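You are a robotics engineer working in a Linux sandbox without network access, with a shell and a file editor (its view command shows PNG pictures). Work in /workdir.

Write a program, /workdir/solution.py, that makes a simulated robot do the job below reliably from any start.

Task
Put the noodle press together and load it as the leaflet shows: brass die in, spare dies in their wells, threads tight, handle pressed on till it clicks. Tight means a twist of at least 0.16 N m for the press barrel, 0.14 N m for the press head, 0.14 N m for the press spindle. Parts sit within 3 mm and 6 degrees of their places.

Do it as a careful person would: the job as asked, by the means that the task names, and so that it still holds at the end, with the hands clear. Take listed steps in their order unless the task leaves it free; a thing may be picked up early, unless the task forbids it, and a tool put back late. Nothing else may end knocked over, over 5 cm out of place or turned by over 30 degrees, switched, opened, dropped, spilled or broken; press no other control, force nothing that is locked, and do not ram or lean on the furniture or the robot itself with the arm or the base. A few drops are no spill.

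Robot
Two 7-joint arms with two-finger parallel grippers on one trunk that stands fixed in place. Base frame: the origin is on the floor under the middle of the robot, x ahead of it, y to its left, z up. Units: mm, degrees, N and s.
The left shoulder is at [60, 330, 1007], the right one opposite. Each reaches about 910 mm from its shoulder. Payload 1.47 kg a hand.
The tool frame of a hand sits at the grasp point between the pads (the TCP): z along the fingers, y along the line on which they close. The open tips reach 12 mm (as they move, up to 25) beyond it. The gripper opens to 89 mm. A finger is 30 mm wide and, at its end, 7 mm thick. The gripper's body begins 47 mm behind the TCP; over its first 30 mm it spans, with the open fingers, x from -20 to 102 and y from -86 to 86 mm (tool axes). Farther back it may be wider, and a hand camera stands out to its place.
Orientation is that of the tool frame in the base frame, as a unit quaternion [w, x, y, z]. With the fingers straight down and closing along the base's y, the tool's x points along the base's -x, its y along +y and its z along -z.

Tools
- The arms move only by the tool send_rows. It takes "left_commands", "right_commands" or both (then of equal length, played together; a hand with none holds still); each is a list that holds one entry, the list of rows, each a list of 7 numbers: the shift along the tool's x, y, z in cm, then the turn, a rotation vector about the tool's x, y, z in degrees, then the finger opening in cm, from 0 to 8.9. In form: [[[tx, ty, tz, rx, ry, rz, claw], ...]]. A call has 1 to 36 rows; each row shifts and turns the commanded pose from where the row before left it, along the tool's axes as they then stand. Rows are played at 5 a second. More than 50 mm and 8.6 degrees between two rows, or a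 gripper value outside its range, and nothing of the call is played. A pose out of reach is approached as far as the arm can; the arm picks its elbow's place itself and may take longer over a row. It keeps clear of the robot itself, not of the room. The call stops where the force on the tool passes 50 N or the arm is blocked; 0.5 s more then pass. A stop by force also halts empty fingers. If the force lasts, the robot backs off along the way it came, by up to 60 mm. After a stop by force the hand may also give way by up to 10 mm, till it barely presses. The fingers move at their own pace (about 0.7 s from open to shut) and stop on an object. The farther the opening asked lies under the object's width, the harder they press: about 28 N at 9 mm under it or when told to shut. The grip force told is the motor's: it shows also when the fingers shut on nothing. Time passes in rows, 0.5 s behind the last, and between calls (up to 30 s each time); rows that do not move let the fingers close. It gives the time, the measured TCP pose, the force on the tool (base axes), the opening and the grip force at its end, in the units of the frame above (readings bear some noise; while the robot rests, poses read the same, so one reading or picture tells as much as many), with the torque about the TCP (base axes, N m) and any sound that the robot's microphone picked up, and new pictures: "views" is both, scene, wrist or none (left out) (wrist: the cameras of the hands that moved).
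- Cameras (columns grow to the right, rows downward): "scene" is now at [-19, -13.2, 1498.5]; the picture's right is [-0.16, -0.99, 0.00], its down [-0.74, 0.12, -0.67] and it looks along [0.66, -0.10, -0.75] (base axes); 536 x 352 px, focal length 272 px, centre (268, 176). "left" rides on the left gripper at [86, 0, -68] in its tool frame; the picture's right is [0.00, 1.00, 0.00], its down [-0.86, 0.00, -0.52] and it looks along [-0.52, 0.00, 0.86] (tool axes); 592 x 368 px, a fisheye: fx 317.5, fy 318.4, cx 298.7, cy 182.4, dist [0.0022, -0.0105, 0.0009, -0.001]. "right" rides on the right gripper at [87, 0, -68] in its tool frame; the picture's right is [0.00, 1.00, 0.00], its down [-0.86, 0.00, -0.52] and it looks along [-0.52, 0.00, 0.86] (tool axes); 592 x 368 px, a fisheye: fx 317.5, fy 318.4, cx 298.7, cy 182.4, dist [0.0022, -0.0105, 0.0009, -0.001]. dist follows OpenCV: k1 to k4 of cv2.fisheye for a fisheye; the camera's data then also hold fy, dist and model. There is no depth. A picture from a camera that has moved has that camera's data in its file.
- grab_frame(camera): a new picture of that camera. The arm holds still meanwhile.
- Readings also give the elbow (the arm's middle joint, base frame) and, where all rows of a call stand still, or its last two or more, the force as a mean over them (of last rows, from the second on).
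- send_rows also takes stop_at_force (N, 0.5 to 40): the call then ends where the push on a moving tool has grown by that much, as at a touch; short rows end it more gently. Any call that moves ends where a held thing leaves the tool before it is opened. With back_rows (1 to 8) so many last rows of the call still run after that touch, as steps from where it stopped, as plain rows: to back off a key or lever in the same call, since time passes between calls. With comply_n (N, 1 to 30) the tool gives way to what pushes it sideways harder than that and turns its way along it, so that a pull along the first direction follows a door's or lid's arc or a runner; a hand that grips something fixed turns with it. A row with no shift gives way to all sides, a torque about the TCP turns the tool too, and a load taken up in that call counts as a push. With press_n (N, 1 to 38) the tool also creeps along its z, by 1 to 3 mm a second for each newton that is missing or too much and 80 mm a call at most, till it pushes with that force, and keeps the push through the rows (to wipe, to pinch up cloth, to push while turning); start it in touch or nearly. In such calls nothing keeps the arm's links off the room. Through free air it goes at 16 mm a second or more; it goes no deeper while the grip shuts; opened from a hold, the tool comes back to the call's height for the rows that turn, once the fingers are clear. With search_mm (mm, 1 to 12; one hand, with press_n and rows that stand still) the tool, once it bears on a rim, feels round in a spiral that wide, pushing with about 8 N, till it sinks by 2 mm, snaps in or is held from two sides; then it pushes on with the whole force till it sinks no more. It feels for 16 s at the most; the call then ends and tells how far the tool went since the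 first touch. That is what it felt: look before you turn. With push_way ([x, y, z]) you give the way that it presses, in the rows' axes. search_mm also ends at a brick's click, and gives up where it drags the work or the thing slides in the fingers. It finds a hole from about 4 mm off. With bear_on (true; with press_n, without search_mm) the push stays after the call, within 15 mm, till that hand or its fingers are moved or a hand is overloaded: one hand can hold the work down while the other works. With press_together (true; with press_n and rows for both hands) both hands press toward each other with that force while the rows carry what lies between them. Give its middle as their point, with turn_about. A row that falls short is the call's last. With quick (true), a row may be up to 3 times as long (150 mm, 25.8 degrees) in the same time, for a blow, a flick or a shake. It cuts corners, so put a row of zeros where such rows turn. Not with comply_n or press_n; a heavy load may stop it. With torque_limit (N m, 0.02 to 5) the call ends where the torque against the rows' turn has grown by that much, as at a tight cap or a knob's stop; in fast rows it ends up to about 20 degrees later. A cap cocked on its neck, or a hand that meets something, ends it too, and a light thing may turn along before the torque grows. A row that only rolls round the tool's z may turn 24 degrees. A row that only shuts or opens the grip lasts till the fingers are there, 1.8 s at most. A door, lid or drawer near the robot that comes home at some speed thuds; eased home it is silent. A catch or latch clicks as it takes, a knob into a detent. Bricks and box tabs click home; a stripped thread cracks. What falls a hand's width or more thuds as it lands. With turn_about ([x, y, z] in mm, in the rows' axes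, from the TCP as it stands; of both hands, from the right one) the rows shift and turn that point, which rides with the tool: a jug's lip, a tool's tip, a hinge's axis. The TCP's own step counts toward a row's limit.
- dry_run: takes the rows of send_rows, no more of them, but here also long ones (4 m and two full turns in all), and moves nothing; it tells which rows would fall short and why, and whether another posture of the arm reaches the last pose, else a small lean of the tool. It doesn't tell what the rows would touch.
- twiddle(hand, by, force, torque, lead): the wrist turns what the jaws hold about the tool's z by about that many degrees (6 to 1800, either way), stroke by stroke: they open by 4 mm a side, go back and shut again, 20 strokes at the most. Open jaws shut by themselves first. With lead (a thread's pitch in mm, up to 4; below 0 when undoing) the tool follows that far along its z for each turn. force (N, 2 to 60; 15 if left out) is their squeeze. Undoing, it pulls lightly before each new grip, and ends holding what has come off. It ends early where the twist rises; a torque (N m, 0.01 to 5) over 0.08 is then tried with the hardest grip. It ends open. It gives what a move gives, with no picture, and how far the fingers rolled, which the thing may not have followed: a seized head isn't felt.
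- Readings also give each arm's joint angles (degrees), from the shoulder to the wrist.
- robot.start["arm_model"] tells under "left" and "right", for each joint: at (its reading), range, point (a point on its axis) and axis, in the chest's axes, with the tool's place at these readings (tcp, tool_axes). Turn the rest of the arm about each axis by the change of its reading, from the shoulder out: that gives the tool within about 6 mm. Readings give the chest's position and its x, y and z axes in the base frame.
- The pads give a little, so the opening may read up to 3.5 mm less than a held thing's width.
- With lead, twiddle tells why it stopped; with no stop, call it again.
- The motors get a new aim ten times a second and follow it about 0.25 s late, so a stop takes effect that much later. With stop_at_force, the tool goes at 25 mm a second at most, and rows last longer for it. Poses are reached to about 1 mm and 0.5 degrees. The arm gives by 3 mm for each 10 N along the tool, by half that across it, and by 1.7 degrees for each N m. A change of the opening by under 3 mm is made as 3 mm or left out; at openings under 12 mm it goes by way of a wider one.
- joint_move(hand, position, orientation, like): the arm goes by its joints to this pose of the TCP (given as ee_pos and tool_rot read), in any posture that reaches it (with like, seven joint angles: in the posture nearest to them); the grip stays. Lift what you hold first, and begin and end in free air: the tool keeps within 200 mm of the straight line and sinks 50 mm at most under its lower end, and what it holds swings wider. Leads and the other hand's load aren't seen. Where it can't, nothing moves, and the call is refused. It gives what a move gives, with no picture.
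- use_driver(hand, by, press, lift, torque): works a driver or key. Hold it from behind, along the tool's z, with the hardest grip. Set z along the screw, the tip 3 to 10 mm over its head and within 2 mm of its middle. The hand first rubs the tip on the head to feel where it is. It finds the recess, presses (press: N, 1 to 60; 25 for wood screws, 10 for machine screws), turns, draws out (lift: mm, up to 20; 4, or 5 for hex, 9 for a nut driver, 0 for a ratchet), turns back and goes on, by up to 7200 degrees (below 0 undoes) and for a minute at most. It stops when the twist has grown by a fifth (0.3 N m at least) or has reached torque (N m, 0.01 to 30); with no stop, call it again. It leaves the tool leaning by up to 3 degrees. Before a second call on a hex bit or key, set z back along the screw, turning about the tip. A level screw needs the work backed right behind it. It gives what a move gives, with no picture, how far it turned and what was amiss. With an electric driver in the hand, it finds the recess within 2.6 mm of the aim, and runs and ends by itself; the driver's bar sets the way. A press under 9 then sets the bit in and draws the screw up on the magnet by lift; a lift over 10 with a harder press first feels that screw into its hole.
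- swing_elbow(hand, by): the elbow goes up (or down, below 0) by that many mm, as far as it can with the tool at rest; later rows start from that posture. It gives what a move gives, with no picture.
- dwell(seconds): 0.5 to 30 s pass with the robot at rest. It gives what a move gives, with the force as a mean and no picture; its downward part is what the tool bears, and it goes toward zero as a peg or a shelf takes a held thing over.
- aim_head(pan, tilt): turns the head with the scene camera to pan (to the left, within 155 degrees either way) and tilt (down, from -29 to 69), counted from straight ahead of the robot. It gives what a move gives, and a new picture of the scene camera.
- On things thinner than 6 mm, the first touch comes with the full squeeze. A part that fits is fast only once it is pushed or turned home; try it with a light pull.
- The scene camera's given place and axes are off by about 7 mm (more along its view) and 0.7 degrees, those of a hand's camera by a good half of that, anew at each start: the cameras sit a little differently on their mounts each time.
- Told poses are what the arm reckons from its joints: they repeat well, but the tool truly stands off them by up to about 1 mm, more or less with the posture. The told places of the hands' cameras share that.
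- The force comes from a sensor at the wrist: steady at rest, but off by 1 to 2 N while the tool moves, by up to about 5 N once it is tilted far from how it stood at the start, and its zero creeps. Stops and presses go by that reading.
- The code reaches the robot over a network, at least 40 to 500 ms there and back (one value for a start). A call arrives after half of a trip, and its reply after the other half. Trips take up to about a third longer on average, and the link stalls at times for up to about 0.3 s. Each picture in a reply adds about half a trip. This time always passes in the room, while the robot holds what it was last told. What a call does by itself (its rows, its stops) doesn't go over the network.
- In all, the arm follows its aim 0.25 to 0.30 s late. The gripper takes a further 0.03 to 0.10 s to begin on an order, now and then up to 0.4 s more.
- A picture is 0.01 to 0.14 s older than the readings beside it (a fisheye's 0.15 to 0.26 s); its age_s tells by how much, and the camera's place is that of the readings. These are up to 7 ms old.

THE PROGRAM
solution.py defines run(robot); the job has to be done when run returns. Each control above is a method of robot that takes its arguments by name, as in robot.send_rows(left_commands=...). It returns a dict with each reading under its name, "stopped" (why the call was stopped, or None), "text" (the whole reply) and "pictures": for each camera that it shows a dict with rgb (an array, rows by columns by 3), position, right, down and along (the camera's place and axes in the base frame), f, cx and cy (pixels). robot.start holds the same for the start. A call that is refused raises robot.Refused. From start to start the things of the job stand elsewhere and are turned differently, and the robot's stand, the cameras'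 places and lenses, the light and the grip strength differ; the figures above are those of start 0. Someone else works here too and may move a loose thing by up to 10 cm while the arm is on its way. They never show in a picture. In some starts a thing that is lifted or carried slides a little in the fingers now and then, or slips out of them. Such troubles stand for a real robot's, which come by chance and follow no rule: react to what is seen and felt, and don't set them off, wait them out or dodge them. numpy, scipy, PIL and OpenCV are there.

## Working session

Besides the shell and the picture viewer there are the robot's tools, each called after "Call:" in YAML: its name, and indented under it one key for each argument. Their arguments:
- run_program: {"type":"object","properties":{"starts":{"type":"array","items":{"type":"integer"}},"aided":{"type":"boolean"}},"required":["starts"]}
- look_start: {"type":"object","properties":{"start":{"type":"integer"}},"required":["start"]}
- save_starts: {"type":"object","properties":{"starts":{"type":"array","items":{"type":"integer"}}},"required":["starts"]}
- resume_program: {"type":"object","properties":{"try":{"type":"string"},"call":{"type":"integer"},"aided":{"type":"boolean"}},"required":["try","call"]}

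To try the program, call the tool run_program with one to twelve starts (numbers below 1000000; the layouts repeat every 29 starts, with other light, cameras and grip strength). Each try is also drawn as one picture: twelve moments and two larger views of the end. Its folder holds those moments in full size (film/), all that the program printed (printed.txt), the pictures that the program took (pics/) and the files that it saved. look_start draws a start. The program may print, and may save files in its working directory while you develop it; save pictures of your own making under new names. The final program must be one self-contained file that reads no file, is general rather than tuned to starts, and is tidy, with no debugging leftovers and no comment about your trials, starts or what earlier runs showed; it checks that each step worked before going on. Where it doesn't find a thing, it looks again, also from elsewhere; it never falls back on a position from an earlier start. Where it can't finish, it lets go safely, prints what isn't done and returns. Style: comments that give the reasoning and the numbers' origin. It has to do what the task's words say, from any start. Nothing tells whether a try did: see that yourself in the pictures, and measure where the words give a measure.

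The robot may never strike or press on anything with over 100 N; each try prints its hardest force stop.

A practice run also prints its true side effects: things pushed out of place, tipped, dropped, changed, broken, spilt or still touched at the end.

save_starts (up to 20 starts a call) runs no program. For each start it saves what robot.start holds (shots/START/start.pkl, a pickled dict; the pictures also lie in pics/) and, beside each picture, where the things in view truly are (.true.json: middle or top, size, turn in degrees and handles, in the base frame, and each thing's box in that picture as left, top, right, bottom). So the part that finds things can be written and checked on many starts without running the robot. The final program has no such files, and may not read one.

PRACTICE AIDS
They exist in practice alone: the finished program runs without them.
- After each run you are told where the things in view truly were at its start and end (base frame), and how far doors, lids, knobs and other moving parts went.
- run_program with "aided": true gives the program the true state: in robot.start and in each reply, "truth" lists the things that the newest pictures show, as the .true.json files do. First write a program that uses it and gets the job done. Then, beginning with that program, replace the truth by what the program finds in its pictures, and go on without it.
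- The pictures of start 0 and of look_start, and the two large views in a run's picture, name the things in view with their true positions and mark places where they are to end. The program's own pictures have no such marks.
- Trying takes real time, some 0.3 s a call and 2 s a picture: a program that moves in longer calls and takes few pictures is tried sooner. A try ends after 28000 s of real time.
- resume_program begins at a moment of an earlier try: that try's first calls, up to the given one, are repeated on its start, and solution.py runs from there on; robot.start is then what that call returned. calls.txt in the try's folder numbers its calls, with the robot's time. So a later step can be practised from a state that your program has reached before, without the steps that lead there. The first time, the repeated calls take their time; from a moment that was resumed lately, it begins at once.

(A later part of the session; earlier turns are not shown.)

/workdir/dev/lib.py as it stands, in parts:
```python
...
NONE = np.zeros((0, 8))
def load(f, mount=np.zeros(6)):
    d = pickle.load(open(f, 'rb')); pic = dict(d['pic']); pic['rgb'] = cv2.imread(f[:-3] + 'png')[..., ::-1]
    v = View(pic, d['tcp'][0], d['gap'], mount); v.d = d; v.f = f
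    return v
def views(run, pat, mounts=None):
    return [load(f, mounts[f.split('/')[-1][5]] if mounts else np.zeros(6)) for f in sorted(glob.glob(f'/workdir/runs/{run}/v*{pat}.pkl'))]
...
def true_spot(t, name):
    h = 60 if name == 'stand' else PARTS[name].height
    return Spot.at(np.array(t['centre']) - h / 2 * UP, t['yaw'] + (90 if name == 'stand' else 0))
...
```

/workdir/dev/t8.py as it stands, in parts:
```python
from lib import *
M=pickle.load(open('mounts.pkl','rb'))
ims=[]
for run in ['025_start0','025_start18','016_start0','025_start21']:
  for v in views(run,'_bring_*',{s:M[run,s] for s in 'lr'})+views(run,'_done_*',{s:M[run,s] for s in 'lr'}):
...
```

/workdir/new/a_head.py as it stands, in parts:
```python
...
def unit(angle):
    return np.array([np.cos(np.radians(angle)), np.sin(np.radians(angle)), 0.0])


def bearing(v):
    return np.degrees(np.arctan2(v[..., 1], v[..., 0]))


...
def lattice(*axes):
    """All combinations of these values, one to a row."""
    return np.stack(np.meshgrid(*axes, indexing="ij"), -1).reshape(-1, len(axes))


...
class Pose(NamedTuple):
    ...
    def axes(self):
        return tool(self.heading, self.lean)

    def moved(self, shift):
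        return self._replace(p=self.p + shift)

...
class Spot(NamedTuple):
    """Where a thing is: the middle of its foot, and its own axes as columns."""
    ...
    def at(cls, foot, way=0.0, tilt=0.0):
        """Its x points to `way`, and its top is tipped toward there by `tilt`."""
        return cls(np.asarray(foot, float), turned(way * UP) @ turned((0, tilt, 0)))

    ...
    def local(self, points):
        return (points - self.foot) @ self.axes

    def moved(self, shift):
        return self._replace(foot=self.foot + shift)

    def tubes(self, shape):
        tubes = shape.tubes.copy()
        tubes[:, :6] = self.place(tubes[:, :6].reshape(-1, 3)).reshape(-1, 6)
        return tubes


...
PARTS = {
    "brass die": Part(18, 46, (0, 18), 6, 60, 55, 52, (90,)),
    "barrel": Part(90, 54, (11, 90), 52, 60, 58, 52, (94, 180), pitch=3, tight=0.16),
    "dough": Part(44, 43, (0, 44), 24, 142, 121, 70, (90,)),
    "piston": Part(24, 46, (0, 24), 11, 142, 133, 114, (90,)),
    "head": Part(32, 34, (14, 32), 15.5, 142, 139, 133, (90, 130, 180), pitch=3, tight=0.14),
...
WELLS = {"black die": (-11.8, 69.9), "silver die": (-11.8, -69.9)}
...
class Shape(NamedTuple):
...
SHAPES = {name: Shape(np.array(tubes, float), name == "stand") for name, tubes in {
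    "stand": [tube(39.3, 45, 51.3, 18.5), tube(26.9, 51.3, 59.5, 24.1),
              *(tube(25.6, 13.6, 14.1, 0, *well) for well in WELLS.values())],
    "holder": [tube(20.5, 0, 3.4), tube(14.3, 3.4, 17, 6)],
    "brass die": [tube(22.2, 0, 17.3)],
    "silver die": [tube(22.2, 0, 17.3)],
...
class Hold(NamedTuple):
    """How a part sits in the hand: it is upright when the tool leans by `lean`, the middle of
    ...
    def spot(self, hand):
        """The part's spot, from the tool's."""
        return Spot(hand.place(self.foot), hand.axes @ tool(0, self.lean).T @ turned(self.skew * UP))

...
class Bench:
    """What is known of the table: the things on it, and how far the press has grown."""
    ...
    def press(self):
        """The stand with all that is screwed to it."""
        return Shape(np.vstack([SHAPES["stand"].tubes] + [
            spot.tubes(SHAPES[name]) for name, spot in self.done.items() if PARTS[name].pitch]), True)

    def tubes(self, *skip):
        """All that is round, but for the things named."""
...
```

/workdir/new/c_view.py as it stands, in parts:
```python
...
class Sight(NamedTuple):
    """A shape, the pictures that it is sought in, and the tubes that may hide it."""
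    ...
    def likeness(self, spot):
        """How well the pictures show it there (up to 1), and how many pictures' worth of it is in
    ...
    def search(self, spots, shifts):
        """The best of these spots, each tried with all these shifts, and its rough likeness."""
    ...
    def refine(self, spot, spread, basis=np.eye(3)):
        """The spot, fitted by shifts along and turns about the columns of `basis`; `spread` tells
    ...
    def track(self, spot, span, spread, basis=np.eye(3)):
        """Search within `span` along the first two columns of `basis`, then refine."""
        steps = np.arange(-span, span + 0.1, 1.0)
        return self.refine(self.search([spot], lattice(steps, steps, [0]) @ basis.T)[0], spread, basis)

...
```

```bash
cd /workdir; cat dev/mont.py; ls runs/025_start0/*.png | xargs -n1 basename | tr '\n' ' '; cat runs/025_start0/log.txt | cut -c1-190 | head -150
```

```text
import sys,cv2,numpy as np
# usage: mont.py out cols scale [crop=x0,y0,x1,y1] [rot] files...
a=sys.argv[1:]; out=a[0]; cols=int(a[1]); sc=float(a[2]); fs=a[3:]; crop=None; rot=False
if fs[0].startswith('crop='): crop=list(map(int,fs[0][5:].split(','))); fs=fs[1:]
if fs[0]=='rot': rot=True; fs=fs[1:]
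ims=[]
for f in fs:
    i=cv2.imread(f)
    if crop: i=i[crop[1]:crop[3],crop[0]:crop[2]]
    if rot: i=i[::-1,::-1]
    i=cv2.resize(i,None,fx=sc,fy=sc,interpolation=cv2.INTER_CUBIC if sc>1 else cv2.INTER_AREA)
    cv2.putText(i,f[-34:],(3,13),0,0.45,(0,0,0),3); cv2.putText(i,f[-34:],(3,13),0,0.45,(0,255,255),1); ims.append(i)
H=max(i.shape[0] for i in ims);W=max(i.shape[1] for i in ims)
ims=[cv2.copyMakeBorder(i,0,H-i.shape[0],0,W-i.shape[1],0) for i in ims]
while len(ims)%cols: ims.append(np.zeros((H,W,3),np.uint8))
cv2.imwrite(out,np.vstack([np.hstack(ims[i:i+cols]) for i in range(0,len(ims),cols)]))
film.png v001_l_survey.png v002_l_survey.png v003_l_survey.png v004_r_survey.png v005_r_survey.png v006_r_survey.png v007_r_calibrate.png v008_r_calibrate.png v009_r_calibrate.png v010_r_calibrate.png v011_r_calibrate.png v012_l_calibrate.png v013_l_calibrate.png v014_l_calibrate.png v015_l_calibrate.png v016_l_calibrate.png v017_l_find_brass_die.png v018_l_hover_brass_die.png v019_l_gripped_brass_die.png v020_l_lifted_brass_die.png v021_l_bring_brass_die.png v022_l_over_brass_die.png v023_l_done_brass_die.png v024_l_find_barrel.png v025_l_hover_barrel.png v026_l_gripped_barrel.png v027_l_lifted_barrel.png v028_l_bring_barrel.png v029_l_over_barrel.png v030_l_done_barrel.png v031_r_find_dough.png v032_r_hover_dough.png v033_r_gripped_dough.png v034_r_lifted_dough.png v035_r_bring_dough.png v036_r_over_dough.png v037_r_done_dough.png v038_r_find_piston.png v039_r_hover_piston.png v040_r_gripped_piston.png v041_r_lifted_piston.png v042_r_bring_piston.png v043_r_over_piston.png v044_r_done_piston.png v045_l_find_head.png v046_l_hover_head.png v047_l_gripped_head.png v048_l_lifted_head.png v049_l_bring_head.png v050_l_over_head.png v051_l_done_head.png v052_r_find_spindle.png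 v053_r_hover_spindle.png v054_r_gripped_spindle.png v055_r_lifted_spindle.png v056_r_bring_spindle.png v057_r_over_spindle.png v058_r_done_spindle.png v059_r_find_handle.png v060_r_hover_handle.png v061_r_gripped_handle.png v062_r_lifted_handle.png v063_r_bring_handle.png v064_r_over_handle.png v065_r_done_handle.png v066_l_find_black_die.png v067_l_hover_black_die.png v068_l_gripped_black_die.png v069_l_lifted_black_die.png v070_l_bring_black_die.png v071_l_over_black_die.png v072_l_done_black_die.png v073_l_trouble_silver_die.png v074_l_after_silver_die.png v075_r_find_silver_die.png v076_r_hover_silver_die.png v077_r_gripped_silver_die.png v078_r_lifted_silver_die.png v079_r_trouble_silver_die.png    v017_l_find_brass_die TRUE [622.0, 111.0, 744.0] yaw -110.0 tilt 0 [735.0, 753.0] 
   v018_l_hover_brass_die TRUE [622.0, 111.0, 744.0] yaw -110.0 tilt 0 [735.0, 753.0] 
gripped brass die t68 l h-21 l16 d[ 0.02 -0.59 -0.33] F[-0.6  0.2 -0.7] Tz0.04 g46.1/27.2 46.1  
   v019_l_gripped_brass_die TRUE [622.0, 111.0, 744.0] yaw -110.0 tilt 0 [735.0, 753.0] 
lifted brass die t70 l h-21 l16 d[0. 0. 0.] F[-0.3  0.3 -2.9] Tz0.02 g46.1/28.5  
   v020_l_lifted_brass_die TRUE [622.0, 111.0, 771.0] yaw -110.0 tilt 0 [762.0, 780.0] true-believed [0.68 0.17 0.4 ]
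   v021_l_bring_brass_die TRUE [688.0, -37.0, 829.0] yaw -115.0 tilt 0 [820.0, 838.0] true-believed [ 0.81  0.2  -0.4 ]
   v022_l_over_brass_die TRUE [726.0, -59.0, 809.0] yaw -115.0 tilt 0 [800.0, 818.0] true-believed [ 1.11  0.7  -0.9 ]
lowered brass die t77 l h-30 l16 d[-0.27 -0.09 -0.14] F[-0.3  0.1 -2.5] Tz0.03 g45.6/27.9 54.902  
   v023_l_done_brass_die TRUE [725.0, -59.0, 796.0] yaw -114.0 tilt 0 [787.0, 805.0] 
   v024_l_find_barrel TRUE [748.0, 262.0, 780.0] yaw -84.0 tilt 0 [735.0, 825.0] 
   v025_l_hover_barrel TRUE [748.0, 262.0, 780.0] yaw -84.0 tilt 0 [735.0, 825.0] 
gripped barrel t92 l h-5 l25 d[-0.46 -0.25  0.59] F[-1.  -1.2  1.3] Tz0.04 g52.8/28.0 52.8  
   v026_l_gripped_barrel TRUE [748.0, 262.0, 780.0] yaw -84.0 tilt 0 [735.0, 825.0] 
lifted barrel t94 l h-5 l25 d[0. 0. 0.] F[-0.3  0.3 -2.2] Tz0.02 g52.8/28.2  
   v027_l_lifted_barrel TRUE [748.0, 263.0, 829.0] yaw -84.0 tilt 0 [783.0, 874.0] true-believed [-0.25  1.37  0.19]
   v028_l_bring_barrel TRUE [680.0, -66.0, 864.0] yaw -69.0 tilt 1 [818.0, 909.0] true-believed [0.52 0.97 0.5 ]
   v029_l_over_barrel TRUE [725.0, -59.0, 846.0] yaw -69.0 tilt 0 [801.0, 891.0] true-believed [0.04 0.85 0.09]
lowered barrel t102 l h9 l25 d[0. 0. 0.] F[-0.6  0.1 -2.6] Tz0.03 g52.8/28.1 58.209 stopped in row 7 (left hand): the force on the tool changed by as much 
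stroke barrel t105 l h-70 l25 d[-0.39 -0.48  1.77] F[-5.   0.7  0.3] Tz0.07 g52.8/27.5 79.526 57.797 56.047  
regrip barrel t112 l h10 l25 d[ 0.38 -0.35 -0.13] F[-0.3  0.3 -0.7] Tz0.02 g54.0/27.2 0.01  
stroke barrel t115 l h-71 l25 d[-0.13 -1.01  0.09] F[-0.3 -1.9  0.4] Tz0.04 g54.0/28.0 159.876 55.419 55.377  
regrip barrel t122 l h9 l25 d[-0.08 -0.42  0.12] F[-0.4  0.1 -1. ] Tz-0.01 g53.2/27.9 0.008  
stroke barrel t125 l h-71 l25 d[-0.57 -0.6   0.53] F[-0.9 -2.6 -0.6] Tz0.08 g53.2/27.4 240.25 55.215 54.707  
regrip barrel t132 l h10 l25 d[ 0.1  -0.01  0.28] F[-0.9 -1.3  0.8] Tz0.02 g54.0/27.9 -0.001  
stroke barrel t135 l h-70 l25 d[-0.27 -1.01  0.36] F[ 1.  -4.4  1.6] Tz0.11 g54.0/27.5 320.028 54.408 54.042  
regrip barrel t143 l h10 l25 d[-0.34 -0.18  0.46] F[-0.9 -2.   0.8] Tz-0.02 g53.6/27.8 -0.0  
stroke barrel t146 l h-71 l25 d[-0.64 -0.31  0.38] F[ 0.5 -3.   1.9] Tz0.09 g53.6/28.0 400.155 53.707 53.375  
regrip barrel t153 l h10 l25 d[ 0.06 -0.02  0.19] F[ 0.4 -2.3 -0.6] Tz0.04 g53.6/28.0 0.009  
stroke barrel t156 l h-70 l25 d[-0.21 -1.23  0.17] F[ 1.1 -4.4  0.6] Tz0.1 g53.6/27.8 480.181 52.917 52.708  
regrip barrel t163 l h9 l25 d[ 0.05 -0.09 -0.35] F[ 0.8 -2.  -0.6] Tz0.04 g53.6/26.9 -0.001  
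stroke barrel t166 l h-70 l25 d[-0.34 -0.9   0.06] F[ 0.8 -3.8 -0.4] Tz0.09 g53.6/28.1 560.116 52.108 52.042  
regrip barrel t173 l h10 l25 d[ 0.47 -0.17 -0.06] F[-0.4  0.6 -0.8] Tz0.01 g53.2/28.3 0.019  
stroke barrel t176 l h-71 l25 d[-0.23 -1.41  0.16] F[-1.6 -2.3  1.1] Tz0.05 g53.2/27.6 640.363 51.508 51.373  
regrip barrel t183 l h10 l25 d[ 0.63  0.03 -0.25] F[ 0.6 -2.1 -0.7] Tz0.04 g54.0/28.0 0.018  
stroke barrel t186 l h-57 l25 d[0. 0. 0.] F[ 1.  -1.6 -0.3] Tz-0.14 g54.0/28.0 707.327 50.713 50.815 stopped in row 12 (left hand): the torque grew by the amount asked; th 
regrip barrel t192 l h9 l25 d[-0.19 -0.36  0.21] F[ 0.9 -1.9 -0.6] Tz0.03 g54.0/27.7 0.019  
tight barrel t196 l h-5 l25 d[-0.26 -0.47  0.07] F[ 0.8 -2.4 -0.7] Tz0.45 g54.0/28.3 [0.25 0.28 0.44]  
   v030_l_done_barrel TRUE [725.0, -60.0, 832.0] yaw -69.0 tilt 0 [787.0, 877.0] 
   v031_r_find_dough TRUE [583.0, -119.0, 757.0] yaw -107.0 tilt 0 [735.0, 779.0] 
   v032_r_hover_dough TRUE [583.0, -119.0, 757.0] yaw -107.0 tilt 0 [735.0, 779.0] 
gripped dough t215 r h22 l10 d[0.38 0.11 0.77] F[-0.5  0.1  2.8] Tz-0.02 g38.8/2.4 38.8  
   v033_r_gripped_dough TRUE [584.0, -119.0, 757.0] yaw -107.0 tilt 0 [735.0, 779.0] 
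lifted dough t217 r h22 l10 d[0. 0. 0.] F[ 0.3  0.2 -0.5] Tz-0.01 g38.8/2.3  
   v034_r_lifted_dough TRUE [583.0, -119.0, 789.0] yaw -107.0 tilt 0 [767.0, 811.0] true-believed [ 0.9  0.2 -0.1]
   v035_r_bring_dough TRUE [685.0, -77.0, 923.0] yaw -107.0 tilt 0 [901.0, 945.0] true-believed [ 1.3   0.41 -0.3 ]
   v036_r_over_dough TRUE [726.0, -61.0, 905.0] yaw -107.0 tilt 0 [883.0, 927.0] true-believed [ 0.92 -0.67 -0.1 ]
lowered dough t227 r h22 l11 d[-0.17 -0.18  0.25] F[ 0.2  0.3 -0.4] Tz-0.01 g38.8/2.1 121.201  
   v037_r_done_dough TRUE [727.0, -59.0, 827.0] yaw -107.0 tilt 0 [805.0, 849.0] 
   v038_r_find_piston TRUE [604.0, -409.0, 747.0] yaw -78.0 tilt 0 [735.0, 759.0] 
   v039_r_hover_piston TRUE [604.0, -409.0, 747.0] yaw -78.0 tilt 0 [735.0, 759.0] 
gripped piston t242 r h-8 l10 d[ 0.49  0.52 -0.14] F[-0.2  0.3  0.1] Tz-0.01 g45.6/27.6 45.6  
   v040_r_gripped_piston TRUE [604.0, -409.0, 747.0] yaw -78.0 tilt 0 [735.0, 759.0] 
lifted piston t244 r h-8 l10 d[0. 0. 0.] F[ 0.   0.4 -0.5] Tz-0.02 g45.6/27.6  
   v041_r_lifted_piston TRUE [604.0, -409.0, 775.0] yaw -78.0 tilt 0 [763.0, 787.0] true-believed [-0.06 -0.18  0.  ]
   v042_r_bring_piston TRUE [683.0, -77.0, 915.0] yaw -48.0 tilt 1 [902.0, 927.0] true-believed [0.6  0.29 0.2 ]
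   v043_r_over_piston TRUE [725.0, -61.0, 894.0] yaw -48.0 tilt 0 [882.0, 907.0] true-believed [ 0.4  -0.66 -0.69]
lowered piston t254 r h22 l10 d[ 0.14 -0.07  0.03] F[0.  0.3 0.3] Tz0.0 g45.6/28.3 132.995  
   v044_r_done_piston TRUE [726.0, -60.0, 861.0] yaw -49.0 tilt 0 [849.0, 873.0] 
   v045_l_find_head TRUE [834.0, 158.0, 751.0] yaw -66.0 tilt 0 [735.0, 767.0] 
   v046_l_hover_head TRUE [834.0, 158.0, 751.0] yaw -66.0 tilt 0 [735.0, 767.0] 
gripped head t272 l h-13 l25 d[-1.03  0.69  0.39] F[-0.3  0.1 -0.7] Tz0.03 g33.6/27.8 33.6  
   v047_l_gripped_head TRUE [834.0, 159.0, 751.0] yaw -65.0 tilt 0 [735.0, 768.0] 
lifted head t274 l h-13 l25 d[0. 0. 0.] F[-0.4  0.1 -1.8] Tz0.03 g33.6/28.0  
   v048_l_lifted_head TRUE [835.0, 159.0, 783.0] yaw -65.0 tilt 0 [766.0, 799.0] true-believed [0.25 0.32 0.31]
   v049_l_bring_head TRUE [680.0, -67.0, 918.0] yaw -43.0 tilt 0 [902.0, 935.0] true-believed [ 0.23  0.74 -0.1 ]
   v050_l_over_head TRUE [725.0, -60.0, 900.0] yaw -43.0 tilt 1 [883.0, 916.0] true-believed [0.12 0.3  0.37]
lowered head t284 l h9 l25 d[0. 0. 0.] F[-0.8  0.4 -0.7] Tz0.01 g33.6/28.1 139.429 stopped in row 8 (left hand): the force on the tool changed by as much 
stroke head t287 l h-70 l25 d[-0.21 -0.75  1.52] F[-3.4 -0.6  0.8] Tz0.08 g33.6/27.3 79.787 138.788 137.264  
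regrip head t294 l h9 l25 d[ 0.75 -0.28  0.52] F[-1.3  0.5 -0.9] Tz0.03 g33.2/27.3 0.007  
stroke head t297 l h-70 l25 d[-0.3  -1.53  0.9 ] F[ 0.5 -3.3 -0.1] Tz0.1 g33.2/28.0 159.783 137.528 136.598  
regrip head t304 l h9 l25 d[ 0.06 -0.25  0.76] F[ 0.5 -2.3 -0.8] Tz-0.01 g34.0/27.5 0.006  
stroke head t307 l h-70 l25 d[-0.47 -0.92  0.84] F[-0.1 -4.2  0.8] Tz0.09 g34.0/27.4 239.774 136.834 135.931  
regrip head t315 l h10 l25 d[ 0.84 -0.29 -0.86] F[-0.4  0.2 -0.5] Tz0.01 g33.6/27.8 -0.012  
stroke head t318 l h-71 l26 d[-0.11 -1.62 -0.68] F[ 1.5 -4.9 -0.3] Tz0.04 g33.6/27.9 319.948 134.655 135.263  
regrip head t326 l h10 l25 d[ 0.54 -0.25  0.17] F[-0.4  0.3 -0.7] Tz0.01 g33.2/28.3 0.018  
stroke head t328 l h-71 l25 d[-0.37 -1.45  0.26] F[ 1.4 -4.  -0.4] Tz0.09 g33.2/27.4 400.383 134.945 134.593  
regrip head t336 l h9 l25 d[-0.11 -0.02  0.12] F[-0.4  0.3 -0.8] Tz0.01 g34.0/27.8 -0.003  
stroke head t338 l h-70 l25 d[-0.35 -1.06  0.5 ] F[ 0.3 -2.3 -0.4] Tz0.03 g34.0/27.8 480.274 134.437 133.927  
regrip head t346 l h9 l25 d[ 0.45 -0.31  0.14] F[ 0.6 -1.3 -0.6] Tz-0.02 g33.6/28.0 0.007  
stroke head t348 l h-70 l25 d[-0.33 -1.28  0.03] F[ 1.6 -3.9 -0.4] Tz0.07 g33.6/28.4 560.33 133.313 133.26  
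regrip head t356 l h9 l25 d[-0.06 -0.4  -0.83] F[-0.2  0.3 -0.8] Tz0.02 g33.2/28.2 0.007  
stroke head t359 l h-71 l25 d[-0.22 -1.02 -0.44] F[ 0.3 -2.4 -0.5] Tz0.03 g33.2/27.8 640.426 132.224 132.592  
regrip head t366 l h10 l25 d[ 0.34 -0.38  0.31] F[ 0.4 -0.1 -0.8] Tz0.03 g34.0/28.0 -0.003  
stroke head t368 l h-60 l25 d[0. 0. 0.] F[ 1.1 -0.8 -0.7] Tz-0.14 g34.0/27.5 710.034 132.319 132.012 stopped in row 12 (left hand): the torque grew by the amount asked; th 
regrip head t375 l h10 l25 d[ 0.73 -0.19  0.43] F[ 0.8 -2.1 -0.8] Tz0.04 g33.2/27.6 0.006  
tight head t379 l h-5 l25 d[ 0.75 -0.48  0.49] F[ 1.1 -2.8 -0.8] Tz0.46 g33.6/27.9 [0.22 0.27 0.47]  
   v051_l_done_head TRUE [725.0, -60.0, 885.0] yaw -42.0 tilt 0 [868.0, 901.0] 
   v052_r_find_spindle TRUE [765.0, -365.0, 773.0] yaw -90.0 tilt 0 [735.0, 811.0] 
   v053_r_hover_spindle TRUE [765.0, -365.0, 773.0] yaw -90.0 tilt 0 [735.0, 811.0] 
gripped spindle t397 r h-3 l16 d[0.71 0.05 0.23] F[-0.1  0.4  0.3] Tz-0.03 g22.0/27.9 22.0  
   v054_r_gripped_spindle TRUE [765.0, -365.0, 773.0] yaw -90.0 tilt 0 [735.0, 811.0] 
lifted spindle t400 r h-3 l16 d[0. 0. 0.] F[-0.3  0.2 -0.6] Tz0.0 g22.0/28.3  
   v055_r_lifted_spindle TRUE [765.0, -365.0, 816.0] yaw -90.0 tilt 0 [778.0, 854.0] true-believed [ 0.4  -0.27 -0.1 ]
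   v056_r_bring_spindle TRUE [705.0, -100.0, 964.0] yaw -23.0 tilt 1 [926.0, 1003.0] true-believed [ 0.46  0.08 -0.44]
   v057_r_over_spindle TRUE [725.0, -60.0, 945.0] yaw -23.0 tilt 0 [907.0, 983.0] true-believed [-0.03  0.47 -0.59]
lowered spindle t410 r h62 l16 d[0. 0. 0.] F[-0.8 -0.1  0. ] Tz0.03 g21.6/27.5 158.094 stopped in row 12 (right hand): the force on the tool changed by as mu 
stroke spindle t413 r h-18 l16 d[-0.99  0.97  1.18] F[-2.3  1.5  1.7] Tz0.01 g21.6/28.0 79.867 156.895 155.707  
regrip spindle t420 r h62 l16 d[-0.17  0.52  0.11] F[-1.1  0.4  0. ] Tz0.01 g22.0/28.5 0.01  
stroke spindle t423 r h-18 l16 d[-0.5   0.7   0.12] F[0.4 2.3 0.2] Tz-0.02 g22.0/27.6 159.462 154.891 154.822  
regrip spindle t430 r h62 l16 d[-0.59 -0.06 -0.11] F[ 0.8 -0.4  0.4] Tz-0.01 g21.6/27.5 -0.0  
stroke spindle t434 r h-18 l16 d[-0.79  0.81 -0.11] F[-1.9  3.6  0.2] Tz0.02 g21.6/28.1 239.186 153.78 153.937  
regrip spindle t440 r h62 l16 d[-0.25 -0.02  0.18] F[-2.5  0.5  0.3] Tz0.01 g22.0/28.2 -0.001  
stroke spindle t443 r h-18 l16 d[-0.68  0.88  0.19] F[-2.9  2.9  0.2] Tz0.03 g22.0/27.8 319.137 153.168 153.048  
regrip spindle t450 r h62 l16 d[-0.52 -0.13 -0.75] F[-1.5 -0.9  0.1] Tz0.01 g21.6/28.3 -0.01  
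stroke spindle t454 r h-18 l16 d[-1.1   0.95 -0.74] F[-3.1  1.2  0.2] Tz0.02 g21.6/27.3 399.325 151.393 152.157  
regrip spindle t460 r h62 l16 d[-0.18  0.66 -0.13] F[-1.2  1.1  0.2] Tz0.04 g22.0/27.7 0.0  
stroke spindle t463 r h-18 l16 d[-0.16  0.63 -0.33] F[-0.1  2.3  0.3] Tz0.0 g22.0/27.6 479.078 150.907 151.271  
regrip spindle t470 r h62 l16 d[-0.41  0.41 -0.35] F[-1.2  0.3  0.3] Tz0.01 g21.6/27.7 -0.001  
stroke spindle t473 r h-18 l16 d[-0.54  0.78 -0.47] F[-2.2  3.3  0.4] Tz0.01 g21.6/27.4 559.311 149.91 150.38  
regrip spindle t480 r h62 l16 d[-0.51 -0.41  0.05] F[-1.8  0.4  0.4] Tz0.05 g22.0/27.9 0.021  
stroke spindle t483 r h-18 l16 d[-0.77  1.06  0.16] F[-5.   2.5  1.1] Tz0.0 g22.0/28.3 639.611 149.592 149.487  
regrip spindle t490 r h62 l16 d[0.01 1.05 0.04] F[ 0.8 -0.2  0.2] Tz0.01 g22.0/27.5 0.021  
stroke spindle t494 r h-18 l16 d[0.42 0.92 0.05] F[-0.7  0.6  0.6] Tz-0.02 g22.0/27.9 719.569 148.618 148.599  
regrip spindle t501 r h62 l16 d[-0.08  0.48  0.14] F[-0.9  0.   0.7] Tz-0.01 g21.6/27.6 0.011  
stroke spindle t504 r h-18 l16 d[-0.37  0.74  0.14] F[-0.8  1.7  0.4] Tz-0.02 g21.6/27.7 799.786 147.808 147.708  
regrip spindle t511 r h62 l16 d[0.07 0.68 0.8 ] F[-1.7  0.2  0. ] Tz0.03 g22.0/28.0 0.011  
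stroke spindle t514 r h-18 l16 d[-0.08  0.48  0.41] F[0.  1.9 0.4] Tz-0.01 g22.0/27.9 879.865 147.181 146.818  
regrip spindle t521 r h62 l16 d[-0.34  0.51 -0.16] F[-1.1  0.2  0.3] Tz0.01 g21.6/27.9 -0.001  
stroke spindle t524 r h-18 l16 d[-0.16  0.58 -0.26] F[-0.7  1.8  0.4] Tz0.03 g21.6/27.8 960.264 145.679 145.925  
regrip spindle t531 r h62 l16 d[-0.25 -0.23  0.64] F[-1.4  0.2  0.1] Tz0.02 g22.0/27.5 0.01  
stroke spindle t534 r h-18 l16 d[-0.65  0.88  0.75] F[-4.1  0.5  0.5] Tz0.02 g22.0/28.2 1040.085 145.778 145.038  
regrip spindle t541 r h62 l15 d[-0.29 -0.24  0.48] F[-0.5 -1.1  0.3] Tz0.0 g21.6/27.3 -0.001  
stroke spindle t544 r h-18 l16 d[-0.87  1.42  0.39] F[-3.4  1.3  0.6] Tz0.01 g21.6/28.1 1120.23 144.466 144.147  
regrip spindle t551 r h62 l16 d[-0.58 -0.1   0.18] F[-0.6  0.   0.5] Tz0.01 g22.0/27.6 0.009  
stroke spindle t555 r h-18 l16 d[-0.84  1.05 -0.24] F[-3.8  0.6  0.7] Tz0.02 g22.0/28.5 1200.411 142.957 143.256  
regrip spindle t562 r h62 l16 d[-0.39  0.12 -0.2 ] F[-0.8  0.   0.5] Tz0.01 g21.6/28.0 0.02  
stroke spindle t564 r h-18 l16 d[-0.6   0.84 -0.41] F[-3.6  1.6  0.4] Tz0.0 g21.6/27.7 1280.49 141.981 142.367  
regrip spindle t571 r h62 l16 d[-0.17 -0.19  0.47] F[-0.8  0.3  0.3] Tz0.02 g22.0/28.3 0.02  
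stroke spindle t574 r h-18 l16 d[-0.71  0.94  0.35] F[-1.9  2.5  0.6] Tz0.03 g22.0/27.1 1360.341 141.793 141.479  
regrip spindle t581 r h62 l15 d[ 0.12  0.44 -0.04] F[-0.1 -0.3  0.3] Tz0.0 g21.6/28.4 0.019  
stroke spindle t584 r h-18 l16 d[-0.45  0.91 -0.23] F[-0.7  1.5  0.4] Tz-0.01 g21.6/27.8 1440.097 140.384 140.593  
regrip spindle t592 r h62 l16 d[-0.39 -0.16 -1.01] F[-0.5 -0.1  0.5] Tz0.02 g22.0/28.0 -0.0  
stroke spindle t595 r h-18 l16 d[-0.48  0.81 -0.9 ] F[-3.5  0.5  0.6] Tz0.02 g22.0/27.9 1519.696 138.767 139.709  
regrip spindle t602 r h62 l16 d[-0.36  0.41 -0.54] F[ 0.5 -0.6  0.8] Tz-0.02 g22.0/28.0 -0.011  
stroke spindle t605 r h-18 l16 d[-0.61  0.83 -0.66] F[-0.8  1.6  0.8] Tz-0.01 g22.0/28.6 1599.785 138.207 138.819  
regrip spindle t612 r h63 l16 d[-0.17  0.55  0.17] F[0.  0.  0.3] Tz0.01 g21.6/28.0 0.01  
stroke spindle t615 r h-18 l16 d[-0.18  0.5   0.08] F[-0.2  2.   0.7] Tz-0.01 g21.6/27.3 1679.603 138.003 137.932  
regrip spindle t622 r h62 l16 d[-0.47 -0.07 -0.73] F[-0.3  0.   0.6] Tz0.0 g22.0/28.4 -0.0  
stroke spindle t625 r h-18 l16 d[-1.    1.04 -0.66] F[-3.6  1.4  0.6] Tz0.01 g22.0/28.1 1759.653 136.367 137.043  
regrip spindle t632 r h62 l16 d[-0.16  0.35  0.09] F[-1.   2.3  0.3] Tz0.01 g21.6/28.3 0.007  
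stroke spindle t635 r h10 l16 d[0. 0. 0.] F[-1.3  2.3  0.6] Tz-0.05 g21.6/28.1 1811.868 136.908 136.462 stopped in row 9 (right hand): the torque grew by the amount asked; th 
regrip spindle t641 r h62 l16 d[-0.18  0.57 -0.07] F[0.9 0.1 1.2] Tz0.0 g21.6/27.9 -0.01  
tight spindle t660 r h-7 l16 d[ 0.05  0.6  -0.05] F[0.2 1.  0.6] Tz0.19 g22.0/28.4 [ 0.02  0.01  0.04  0.04  0.04  0.11  0.17  0.1   0.02  0.01 -0.01  0.03  0.21  0.19]  
   v058_r_done_spindle TRUE [725.0, -60.0, 911.0] yaw -81.0 tilt 0 [873.0, 949.0] 
   v059_r_find_handle TRUE [696.0, -242.0, 745.0] yaw -103.0 tilt 0 [735.0, 755.0] 
   v060_r_hover_handle TRUE [696.0, -242.0, 745.0] yaw -103.0 tilt 0 [735.0, 755.0] 
gripped handle t674 r h77 l19 d[-0.1  0.   0.2] F[ 0.  -0.1  0.4] Tz0.01 g26.0/28.0 26.0  
   v061_r_gripped_handle TRUE [695.0, -242.0, 745.0] yaw -103.0 tilt 0 [735.0, 755.0] 
lifted handle t676 r h77 l19 d[0. 0. 0.] F[ 0.2  0.  -0.6] Tz0.01 g26.0/27.7  
```

View /workdir/start0/pics/000_scene.png

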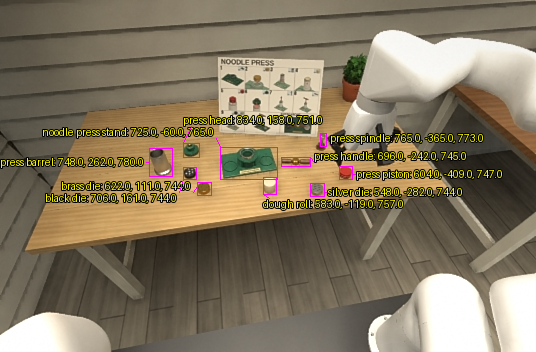

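```bash
cd /workdir; sed -n 150,200p runs/025_start0/log.txt | cut -c1-170; grep -h -E "SLID|MOVED" runs/*/printed.txt | head -30; grep -h -E "true-believed" runs/025*/log.txt runs/026*/log.txt runs/016*/log.txt runs/017*/log.txt runs/018*/log.txt| awk -F'true-believed' '{split($2,a,/[][ ]+/); m=0; for(i in a){v=a[i]<0?-a[i]:a[i]; if(v>m)m=v}; if(m>1.8) print $0}' | cut -c1-170; cd runs/025_start0; python3 ../../dev/mont.py /tmp/m.png 4 0.62 v018*.png v019*.png v021*.png v022*.png v032*.png v033*.png v035*.png v036*.png v053*.png v054*.png v056*.png v057*.png v060*.png v061*.png v063*.png v064*.png
```

```text
lifted handle t676 r h77 l19 d[0. 0. 0.] F[ 0.2  0.  -0.6] Tz0.01 g26.0/27.7  
   v062_r_lifted_handle TRUE [696.0, -242.0, 776.0] yaw -103.0 tilt 0 [766.0, 786.0] true-believed [-0.41  0.35 -0.1 ]
   v063_r_bring_handle TRUE [711.0, -102.0, 984.0] yaw -105.0 tilt 0 [973.0, 994.0] true-believed [0.03 0.14 0.5 ]
   v064_r_over_handle TRUE [724.0, -59.0, 965.0] yaw -105.0 tilt 0 [955.0, 976.0] true-believed [-0.59  0.49 -0.31]
lowered handle t686 r h74 l19 d[0. 0. 0.] F[ 0.5 -0.3  1. ] Tz0.01 g26.0/28.2 211.803 stopped in row 9 (right hand): the force on the tool changed by as muc 
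feel handle t687 r h70 l19 d[-0.25  0.22  3.11] F[-0.7 -0.7  3.9] Tz0.01 g26.0/28.0 211.912 0.01  
feel handle t688 r h66 l19 d[-0.17  0.15  3.11] F[-0.6 -0.8  4.5] Tz0.01 g26.0/27.9 211.915 0.01  
feel handle t689 r h62 l19 d[-0.38  0.27  3.21] F[-0.6 -1.2  4.3] Tz0.02 g26.0/28.1 212.019 0.02  
feel handle t690 r h58 l19 d[-0.21  0.38  3.21] F[-0.5 -0.2  4. ] Tz0.01 g26.0/28.2 212.0 0.009  
feel handle t692 r h54 l19 d[-0.42  0.52  3.21] F[-0.4 -1.   4.8] Tz0.0 g26.0/27.7 212.011 0.002  
feel handle t693 r h50 l19 d[-0.26  0.31  3.21] F[-0.1 -0.4  3.7] Tz0.0 g26.0/27.6 212.011 0.001  
feel handle t694 r h46 l19 d[-0.41  0.58  3.21] F[-0.6 -0.2  4. ] Tz0.01 g26.0/27.7 212.008 0.01  
feel handle t695 r h42 l19 d[-0.36  0.44  3.21] F[-0.6 -0.4  4.6] Tz0.0 g26.0/27.8 212.01 0.0  
feel handle t696 r h38 l19 d[-0.33  0.39  3.21] F[-0.2 -0.6  4.1] Tz0.01 g26.0/27.8 212.019 0.011  
feel handle t698 r h34 l19 d[-0.31  0.63  3.01] F[-0.4 -0.2  3.8] Tz0.0 g26.0/28.3 211.802 0.001  
feel handle t699 r h30 l19 d[-0.25  0.75  3.01] F[-0.5 -0.3  3.4] Tz0.01 g26.0/28.2 211.805 0.01  
feel handle t700 r h26 l19 d[-0.35  0.78  2.91] F[-0.4 -0.3  3.3] Tz-0.01 g26.0/28.7 211.709 -0.009  
feel handle t701 r h22 l19 d[-0.26  0.7   2.71] F[-0.1 -0.2  3.6] Tz-0.01 g26.0/27.5 211.504 -0.009  
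feel handle t702 r h18 l19 d[-0.29  0.61  2.51] F[-0.6 -0.4  3.5] Tz-0.02 g26.0/28.4 211.31 -0.019  
feel handle t704 r h14 l19 d[-0.71  0.49 -0.93] F[ 0.   0.4 -0.7] Tz0.0 g26.0/27.3 207.897 -0.001  
lowered handle t706 r h14 l19 d[-0.61  0.69  3.51] F[-0.8  0.   4.4] Tz-0.02 g26.0/27.8 202.508  
   v065_r_done_handle TRUE [725.0, -60.0, 948.0] yaw -165.0 tilt 0 [938.0, 958.0] 
touch handle t714 r h22 l14 d[0. 0. 0.] F[-0.1  0.4  0.9] Tz-0.02 g0.0/21.7 [-0.05 -0.16  1.65] stopped in row 11 (right hand): the force on the tool changed by as mu 
push handle t715 r h22 l14 d[-0.19 -0.22  2.38] F[0.1 0.2 3.5] Tz0.0 g0.0/21.3  
push handle t717 r h22 l14 d[-0.13 -0.13  5.27] F[-1.1 -0.4  7.6] Tz0.0 g0.0/22.1  
push handle t718 r h22 l14 d[0.21 0.01 8.25] F[-1.9 -0.9  9.1] Tz0.0 g0.0/21.8  
push handle t720 r h22 l15 d[ 0.54  0.12 11.29] F[-1.3 -0.8 11.9] Tz-0.01 g0.0/21.8  
push handle t721 r h22 l15 d[ 0.84  0.29 14.2 ] F[-0.6  0.2 15.2] Tz-0.01 g0.0/21.7  
push handle t722 r h22 l15 d[ 1.12  0.35 17.23] F[-2.2 -1.4 18. ] Tz0.0 g0.0/22.3  
push handle t724 r h22 l15 d[ 1.61  0.64 20.21] F[-0.8 -0.7 20. ] Tz0.0 g0.0/22.8  
push handle t725 r h22 l16 d[ 1.82  0.88 23.2 ] F[-1.5 -1.  22.8] Tz0.0 g0.0/21.5  
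push handle t726 r h22 l16 d[ 2.11  1.05 26.11] F[-1.2 -0.1 25.5] Tz0.0 g0.0/22.0  
push handle t728 r h22 l16 d[ 2.5   0.99 29.1 ] F[-0.8 -0.4 28.1] Tz0.0 g0.0/21.9  
push handle t729 r h22 l16 d[ 2.65  1.   31.96] F[-2.2 -1.1 31.6] Tz-0.01 g0.0/22.1  snap
   v066_l_find_black_die TRUE [706.0, 161.0, 744.0] yaw -52.0 tilt 0 [735.0, 753.0] 
   v067_l_hover_black_die TRUE [706.0, 161.0, 744.0] yaw -52.0 tilt 0 [735.0, 753.0] 
gripped black die t749 l h106 l-25 d[0.02 0.41 0.41] F[ 0.3 -0.2 -0.4] Tz0.03 g46.1/28.3 46.1  
   v068_l_gripped_black_die TRUE [707.0, 161.0, 744.0] yaw -52.0 tilt 0 [735.0, 753.0] 
lifted black die t751 l h106 l-25 d[0. 0. 0.] F[ 0.3 -0.3 -1. ] Tz0.01 g46.1/27.7  
   v069_l_lifted_black_die TRUE [707.0, 161.0, 770.0] yaw -52.0 tilt 0 [761.0, 779.0] true-believed [ 0.87  0.86 -0.3 ]
   v070_l_bring_black_die TRUE [711.0, 11.0, 783.0] yaw -66.0 tilt 0 [774.0, 792.0] true-believed [ 0.58  0.21 -0.22]
   v071_l_over_black_die TRUE [711.0, 11.0, 764.0] yaw -66.0 tilt 0 [755.0, 773.0] true-believed [ 0.72  0.86 -0.19]
lowered black die t760 l h92 l-25 d[0. 0. 0.] F[ 0.3 -0.9 -1.1] Tz0.0 g46.1/28.0 14.782 stopped in row 7 (left hand): the force on the tool changed by as much 
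   v072_l_done_black_die TRUE [711.0, 10.0, 757.0] yaw -66.0 tilt 0 [748.0, 766.0] 
trouble silver die t762 l h92 l-25 d[0. 0. 0.] F[ 0.1 -0.7 -0.6] Tz0.02 g57.5/0.0  
   v073_l_trouble_silver_die TRUE [548.0, -282.0, 744.0] yaw -118.0 tilt 0 [735.0, 753.0] 
   v074_l_after_silver_die TRUE [548.0, -282.0, 744.0] yaw -118.0 tilt 0 [735.0, 753.0] 
   v075_r_find_silver_die TRUE [548.0, -282.0, 744.0] yaw -118.0 tilt 0 [735.0, 753.0] 
   v076_r_hover_silver_die TRUE [548.0, -282.0, 744.0] yaw -118.0 tilt 0 [735.0, 753.0] 
gripped silver die t781 r h-94 l-25 d[-0.54 -0.6  -0.34] F[ 0.6 -0.1  0.5] Tz0.04 g46.1/27.6 46.1  
   v077_r_gripped_silver_die TRUE [547.0, -282.0, 744.0] yaw -118.0 tilt 0 [735.0, 753.0] 
MOVED brass die [ 622.  111. -110.] [626. 107. 744.]
SLID [-2.23  0.51 -1.71]
   v042_r_trouble_piston TRUE [576.0, -11.0, 758.0] yaw -125.0 tilt 90 [729.0, 787.0] true-believed [-147.27   54.04 -154.7 ]
   v062_r_lifted_handle TRUE [857.0, -144.0, 776.0] yaw -103.0 tilt 0 [766.0, 786.0] true-believed [-0.64 -2.18  0.33]
   v063_r_bring_handle TRUE [654.0, -16.0, 982.0] yaw -78.0 tilt 0 [972.0, 992.0] true-believed [ 0.18 -2.79 -0.55]
   v001_r_x_spindle TRUE [739.0, -472.0, 747.0] yaw 35.0 tilt 83 [728.0, 766.0] true-believed [ -25.46 -106.31 -206.94]grep: runs/016*/log.txt: No such file or directory
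grep: runs/017*/log.txt: No such file or directory
grep: runs/018*/log.txt: No such file or directory
```

View /tmp/m.png

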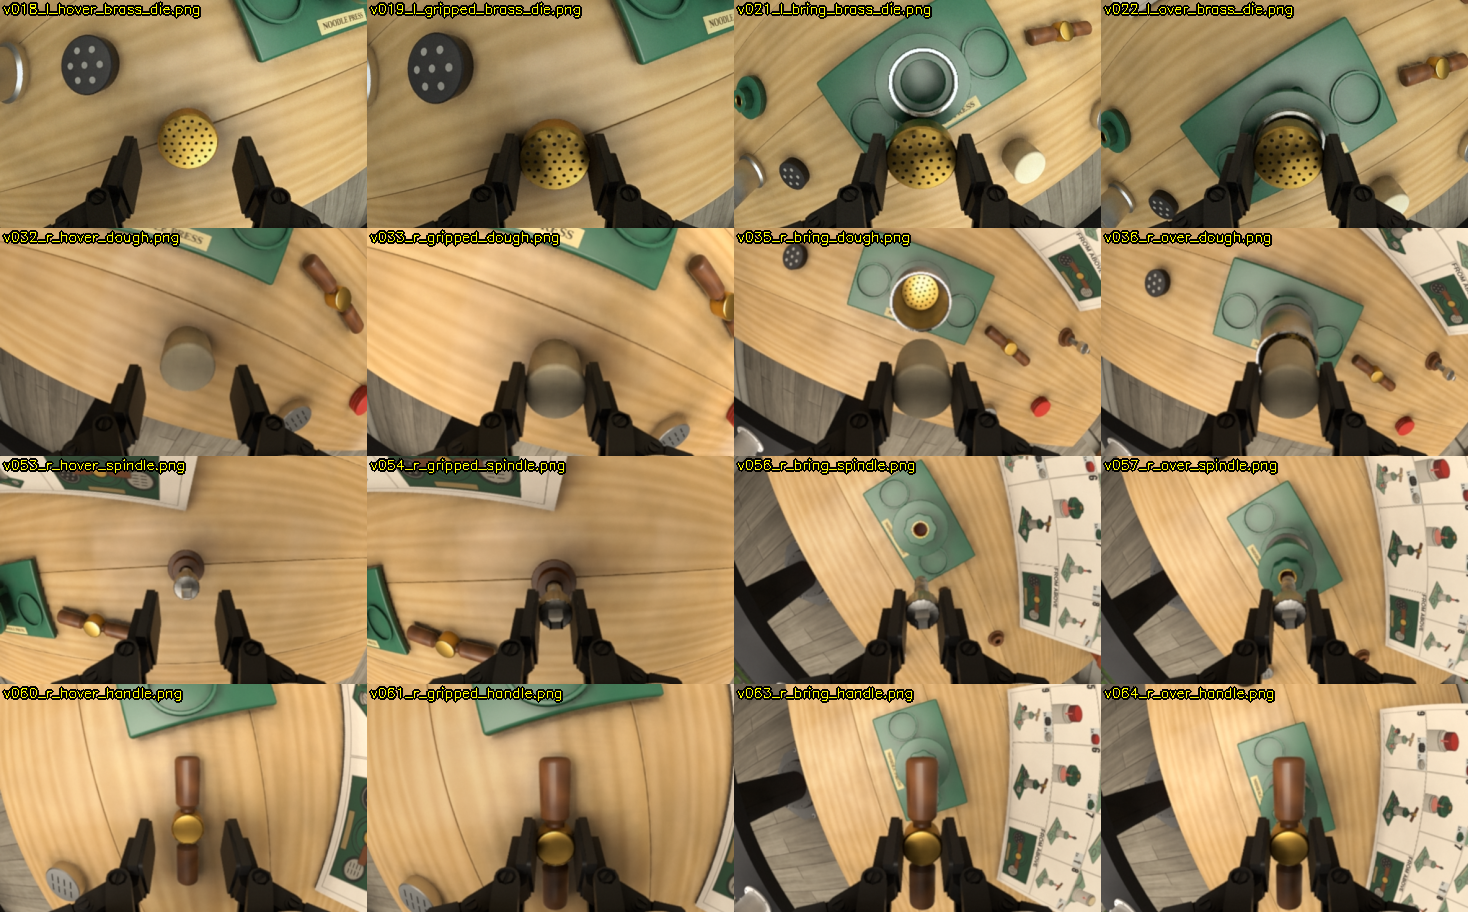

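```bash
cd /workdir/dev; export OMP_NUM_THREADS=1 OPENBLAS_NUM_THREADS=1; sed -n '/^class Hold/,$p' ../src/a_head.py; cat > t9.py <<'EOF'
from lib import *
M=pickle.load(open('mounts.pkl','rb'))
for run in ['025_start0','025_start18','016_start0','025_start21']:
  m={s:M[run,s] for s in 'lr'}
  for name in PARTS:
    n=name.replace(' ','_')
    H,G,L,B=[views(run,f'_{k}_{n}',m) for k in ('hover','gripped','lifted','bring')]
    if not (H and B and G): continue
    h,g,v=H[-1],G[-1],B[-1]; l=L[-1] if L else g
    K=h.d['known']; T=true_spot(K[name],name)
    b=Bench(); b.stand=true_spot(v.d['known']['stand'],'stand')
    for k in PARTS:
        if k in v.d['done']: b.done[k]=Spot.at((*WELLS.get(k,(0,0)),PARTS[k].home))
    shape=SHAPES[name] if name!='spindle' else Shape(np.vstack([SHAPES['spindle'].tubes,SHAPES['holder'].tubes]))
    S=Sight(shape,[h],NONE); s=S.track(T.moved((2,-2,0)),8,[3,3,0,0,0,5*(name=='handle')])
    def al(v,e): 
        hd=bearing(v.hand.axes[:,1])+90; return np.array([e@unit(hd),e@unit(hd+90),e[2]])
    out=f'{run[4:]:8s}{name:11s} hover {al(h,s.foot-T.foot)[:2]} {S.likeness(s)[0]:.2f}'
    hold=Hold(name,np.degrees(np.arctan2(g.hand.axes[2,0],-g.hand.axes[2,2])),g.hand.local(s.foot)*(1,0,1))
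    oth=hold.spot(v.hand).tubes(SHAPES[name])
    P=Sight(b.press(),[v],oth)
    st=P.track(b.stand.moved((2,-2,0)),8,[3,3,0,0,0,1])
    tb=b.press().tubes; top=Shape(tb[tb[:,5]>min(PARTS[name].rim,166)-20]) if name not in WELLS else b.press()
    st2=Sight(top,[v],np.vstack([oth])).refine(st,[1,1,0,0,0,0])
    st3=P.refine(st,[3,3,2,0,0,1])
    out+=f' | press {al(v,st.foot-b.stand.foot)[:2]} top {al(v,st2.foot-b.stand.foot)[:2]} z {al(v,st3.foot-b.stand.foot)} | slide'
    for w in (g,l,v):
        sp=hold.spot(w.hand); Q=Sight(SHAPES[name],[w],NONE)
        s1,_=Q.search([sp],lattice([0],[0],np.arange(-12,6,.5))); s1=Q.refine(s1,[0,0,3,0,0,3*(name=='handle')])
        out+=f' {(s1.foot-sp.foot)[2]:5.1f}({Q.likeness(s1)[0]:.2f})'
    print(out)
EOF
python3 t9.py
```

```text
class Hold(NamedTuple):
    """How a part sits in the hand: it is upright when the tool leans by `lean`, and the middle
    of its foot is at `foot` in tool axes."""
    name: str
    lean: float
    foot: np.ndarray

    @classmethod
    def planned(cls, name, lean):
        part, s = PARTS[name], np.sin(np.radians(lean))
        # A leaning pad meets the part nearer to its low corner, which lengthens the contact.
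        across = -np.clip((min(part.height - part.low, 30) / 2 + 9) * s, -9, 9)
        across *= name != "spindle"
        height = part.low + (15 - abs(across)) * abs(s)
        return cls(name, lean, np.array([across, 0, tip(part.width)]) - height * tool(0, lean)[2])

    def pose(self, foot, heading):
        """The tool's pose that stands the part upright with its foot at `foot`."""
        return Pose(foot - tool(heading, self.lean) @ self.foot, heading, self.lean)


start0  brass die   hover [0.4  0.21] 0.70 | press [-0.34 -1.03] top [-0.29 -0.96] z [-0.36 -1.04  0.63] | slide  -0.6(0.49)  -0.7(0.61)  -1.6(0.68)
start0  barrel      hover [ 0.01 -1.11] 0.67 | press [-0.63 -0.38] top [-0.64 -0.35] z [-0.6  -0.39 -0.45] | slide  -1.1(0.61)  -0.7(0.64)  -0.9(0.57)
start0  dough       hover [1.11 0.39] 0.61 | press [0.42 0.79] top [0.34 0.7 ] z [0.44 0.78 0.28] | slide  -1.0(0.36)  -0.8(0.33)  -0.9(0.35)
start0  piston      hover [1.09 0.86] 0.77 | press [0.29 1.02] top [0.2 0.9] z [0.29 1.02 0.14] | slide  -0.4(0.63)  -0.5(0.61)  -0.6(0.67)
start0  head        hover [-0.22 -0.44] 0.73 | press [-0.93 -0.77] top [-0.81 -0.71] z [-0.97 -0.74  0.58] | slide  -0.3(0.64)  -0.3(0.64)  -0.3(0.63)
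start0  spindle     hover [1.18 0.68] 0.50 | press [0.76 0.29] top [0.89 0.41] z [0.83 0.22 1.02] | slide   0.5(0.36)   0.8(0.40)   0.8(0.43)
start0  handle      hover [ 1.19 -0.4 ] 0.59 | press [1.13 0.07] top [1.48 0.48] z [1.09 0.03 0.72] | slide  -0.4(0.55)  -0.2(0.56)  -0.1(0.57)
start0  black die   hover [-0.94  0.58] 0.78 | press [-1.91  1.02] top [-2.    1.03] z [-2.43  0.81 -0.43] | slide  -0.1(0.60)  -0.1(0.62)  -0.2(0.54)
start18 brass die   hover [-0.22  0.36] 0.70 | press [0.12 0.23] top [0.21 0.23] z [ 0.06  0.24 -0.37] | slide   0.2(0.56)  -0.0(0.62)  -0.0(0.61)
start18 barrel      hover [0.14 0.31] 0.77 | press [0.2  0.12] top [0.45 0.15] z [ 0.22  0.13 -0.07] | slide  -0.8(0.75)  -0.8(0.73)  -0.8(0.72)
start18 dough       hover [-0.11  0.82] 0.49 | press [0.18 0.24] top [0.32 0.15] z [ 0.18  0.24 -0.02] | slide  -0.6(0.27)  -0.5(0.25)   0.2(0.27)
start18 piston      hover [-0.11  0.4 ] 0.77 | press [0.   0.22] top [0.05 0.15] z [ 0.    0.22 -0.02] | slide   0.0(0.60)   0.1(0.61)   0.1(0.68)
start18 head        hover [-0.71 -0.21] 0.70 | press [-0.43  0.15] top [-0.4   0.13] z [-0.43  0.15  0.02] | slide  -0.1(0.67)   0.4(0.63)   0.6(0.64)
start18 spindle     hover [-0.1  0.3] 0.56 | press [-0.18 -0.01] top [-0.15 -0.02] z [-0.17 -0.01  0.08] | slide   0.4(0.34)   0.3(0.43)   0.5(0.49)
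start18 handle      hover [ 1.5  -0.02] 0.60 | press [-0.51 -0.41] top [-0.71 -0.15] z [-0.46 -0.45  0.93] | slide   0.6(0.55)   0.5(0.54)   0.4(0.61)
start21 brass die   hover [ 0.29 -0.34] 0.74 | press [ 0.03 -0.07] top [ 0.09 -0.07] z [ 0.01 -0.05 -0.28] | slide  -0.7(0.62)  -0.4(0.62)  -0.5(0.65)
start21 barrel      hover [ 0.02 -0.13] 0.76 | press [ 0.51 -1.13] top [ 0.64 -1.17] z [ 0.45 -1.13  0.45] | slide  -0.7(0.76)  -0.7(0.72)  -0.7(0.69)
start21 dough       hover [ 0.06 -0.49] 0.47 | press [ 0.68 -0.16] top [ 0.65 -0.1 ] z [ 0.69 -0.17  0.16] | slide  -0.1(0.20)  -0.3(0.27)  -0.7(0.33)
```

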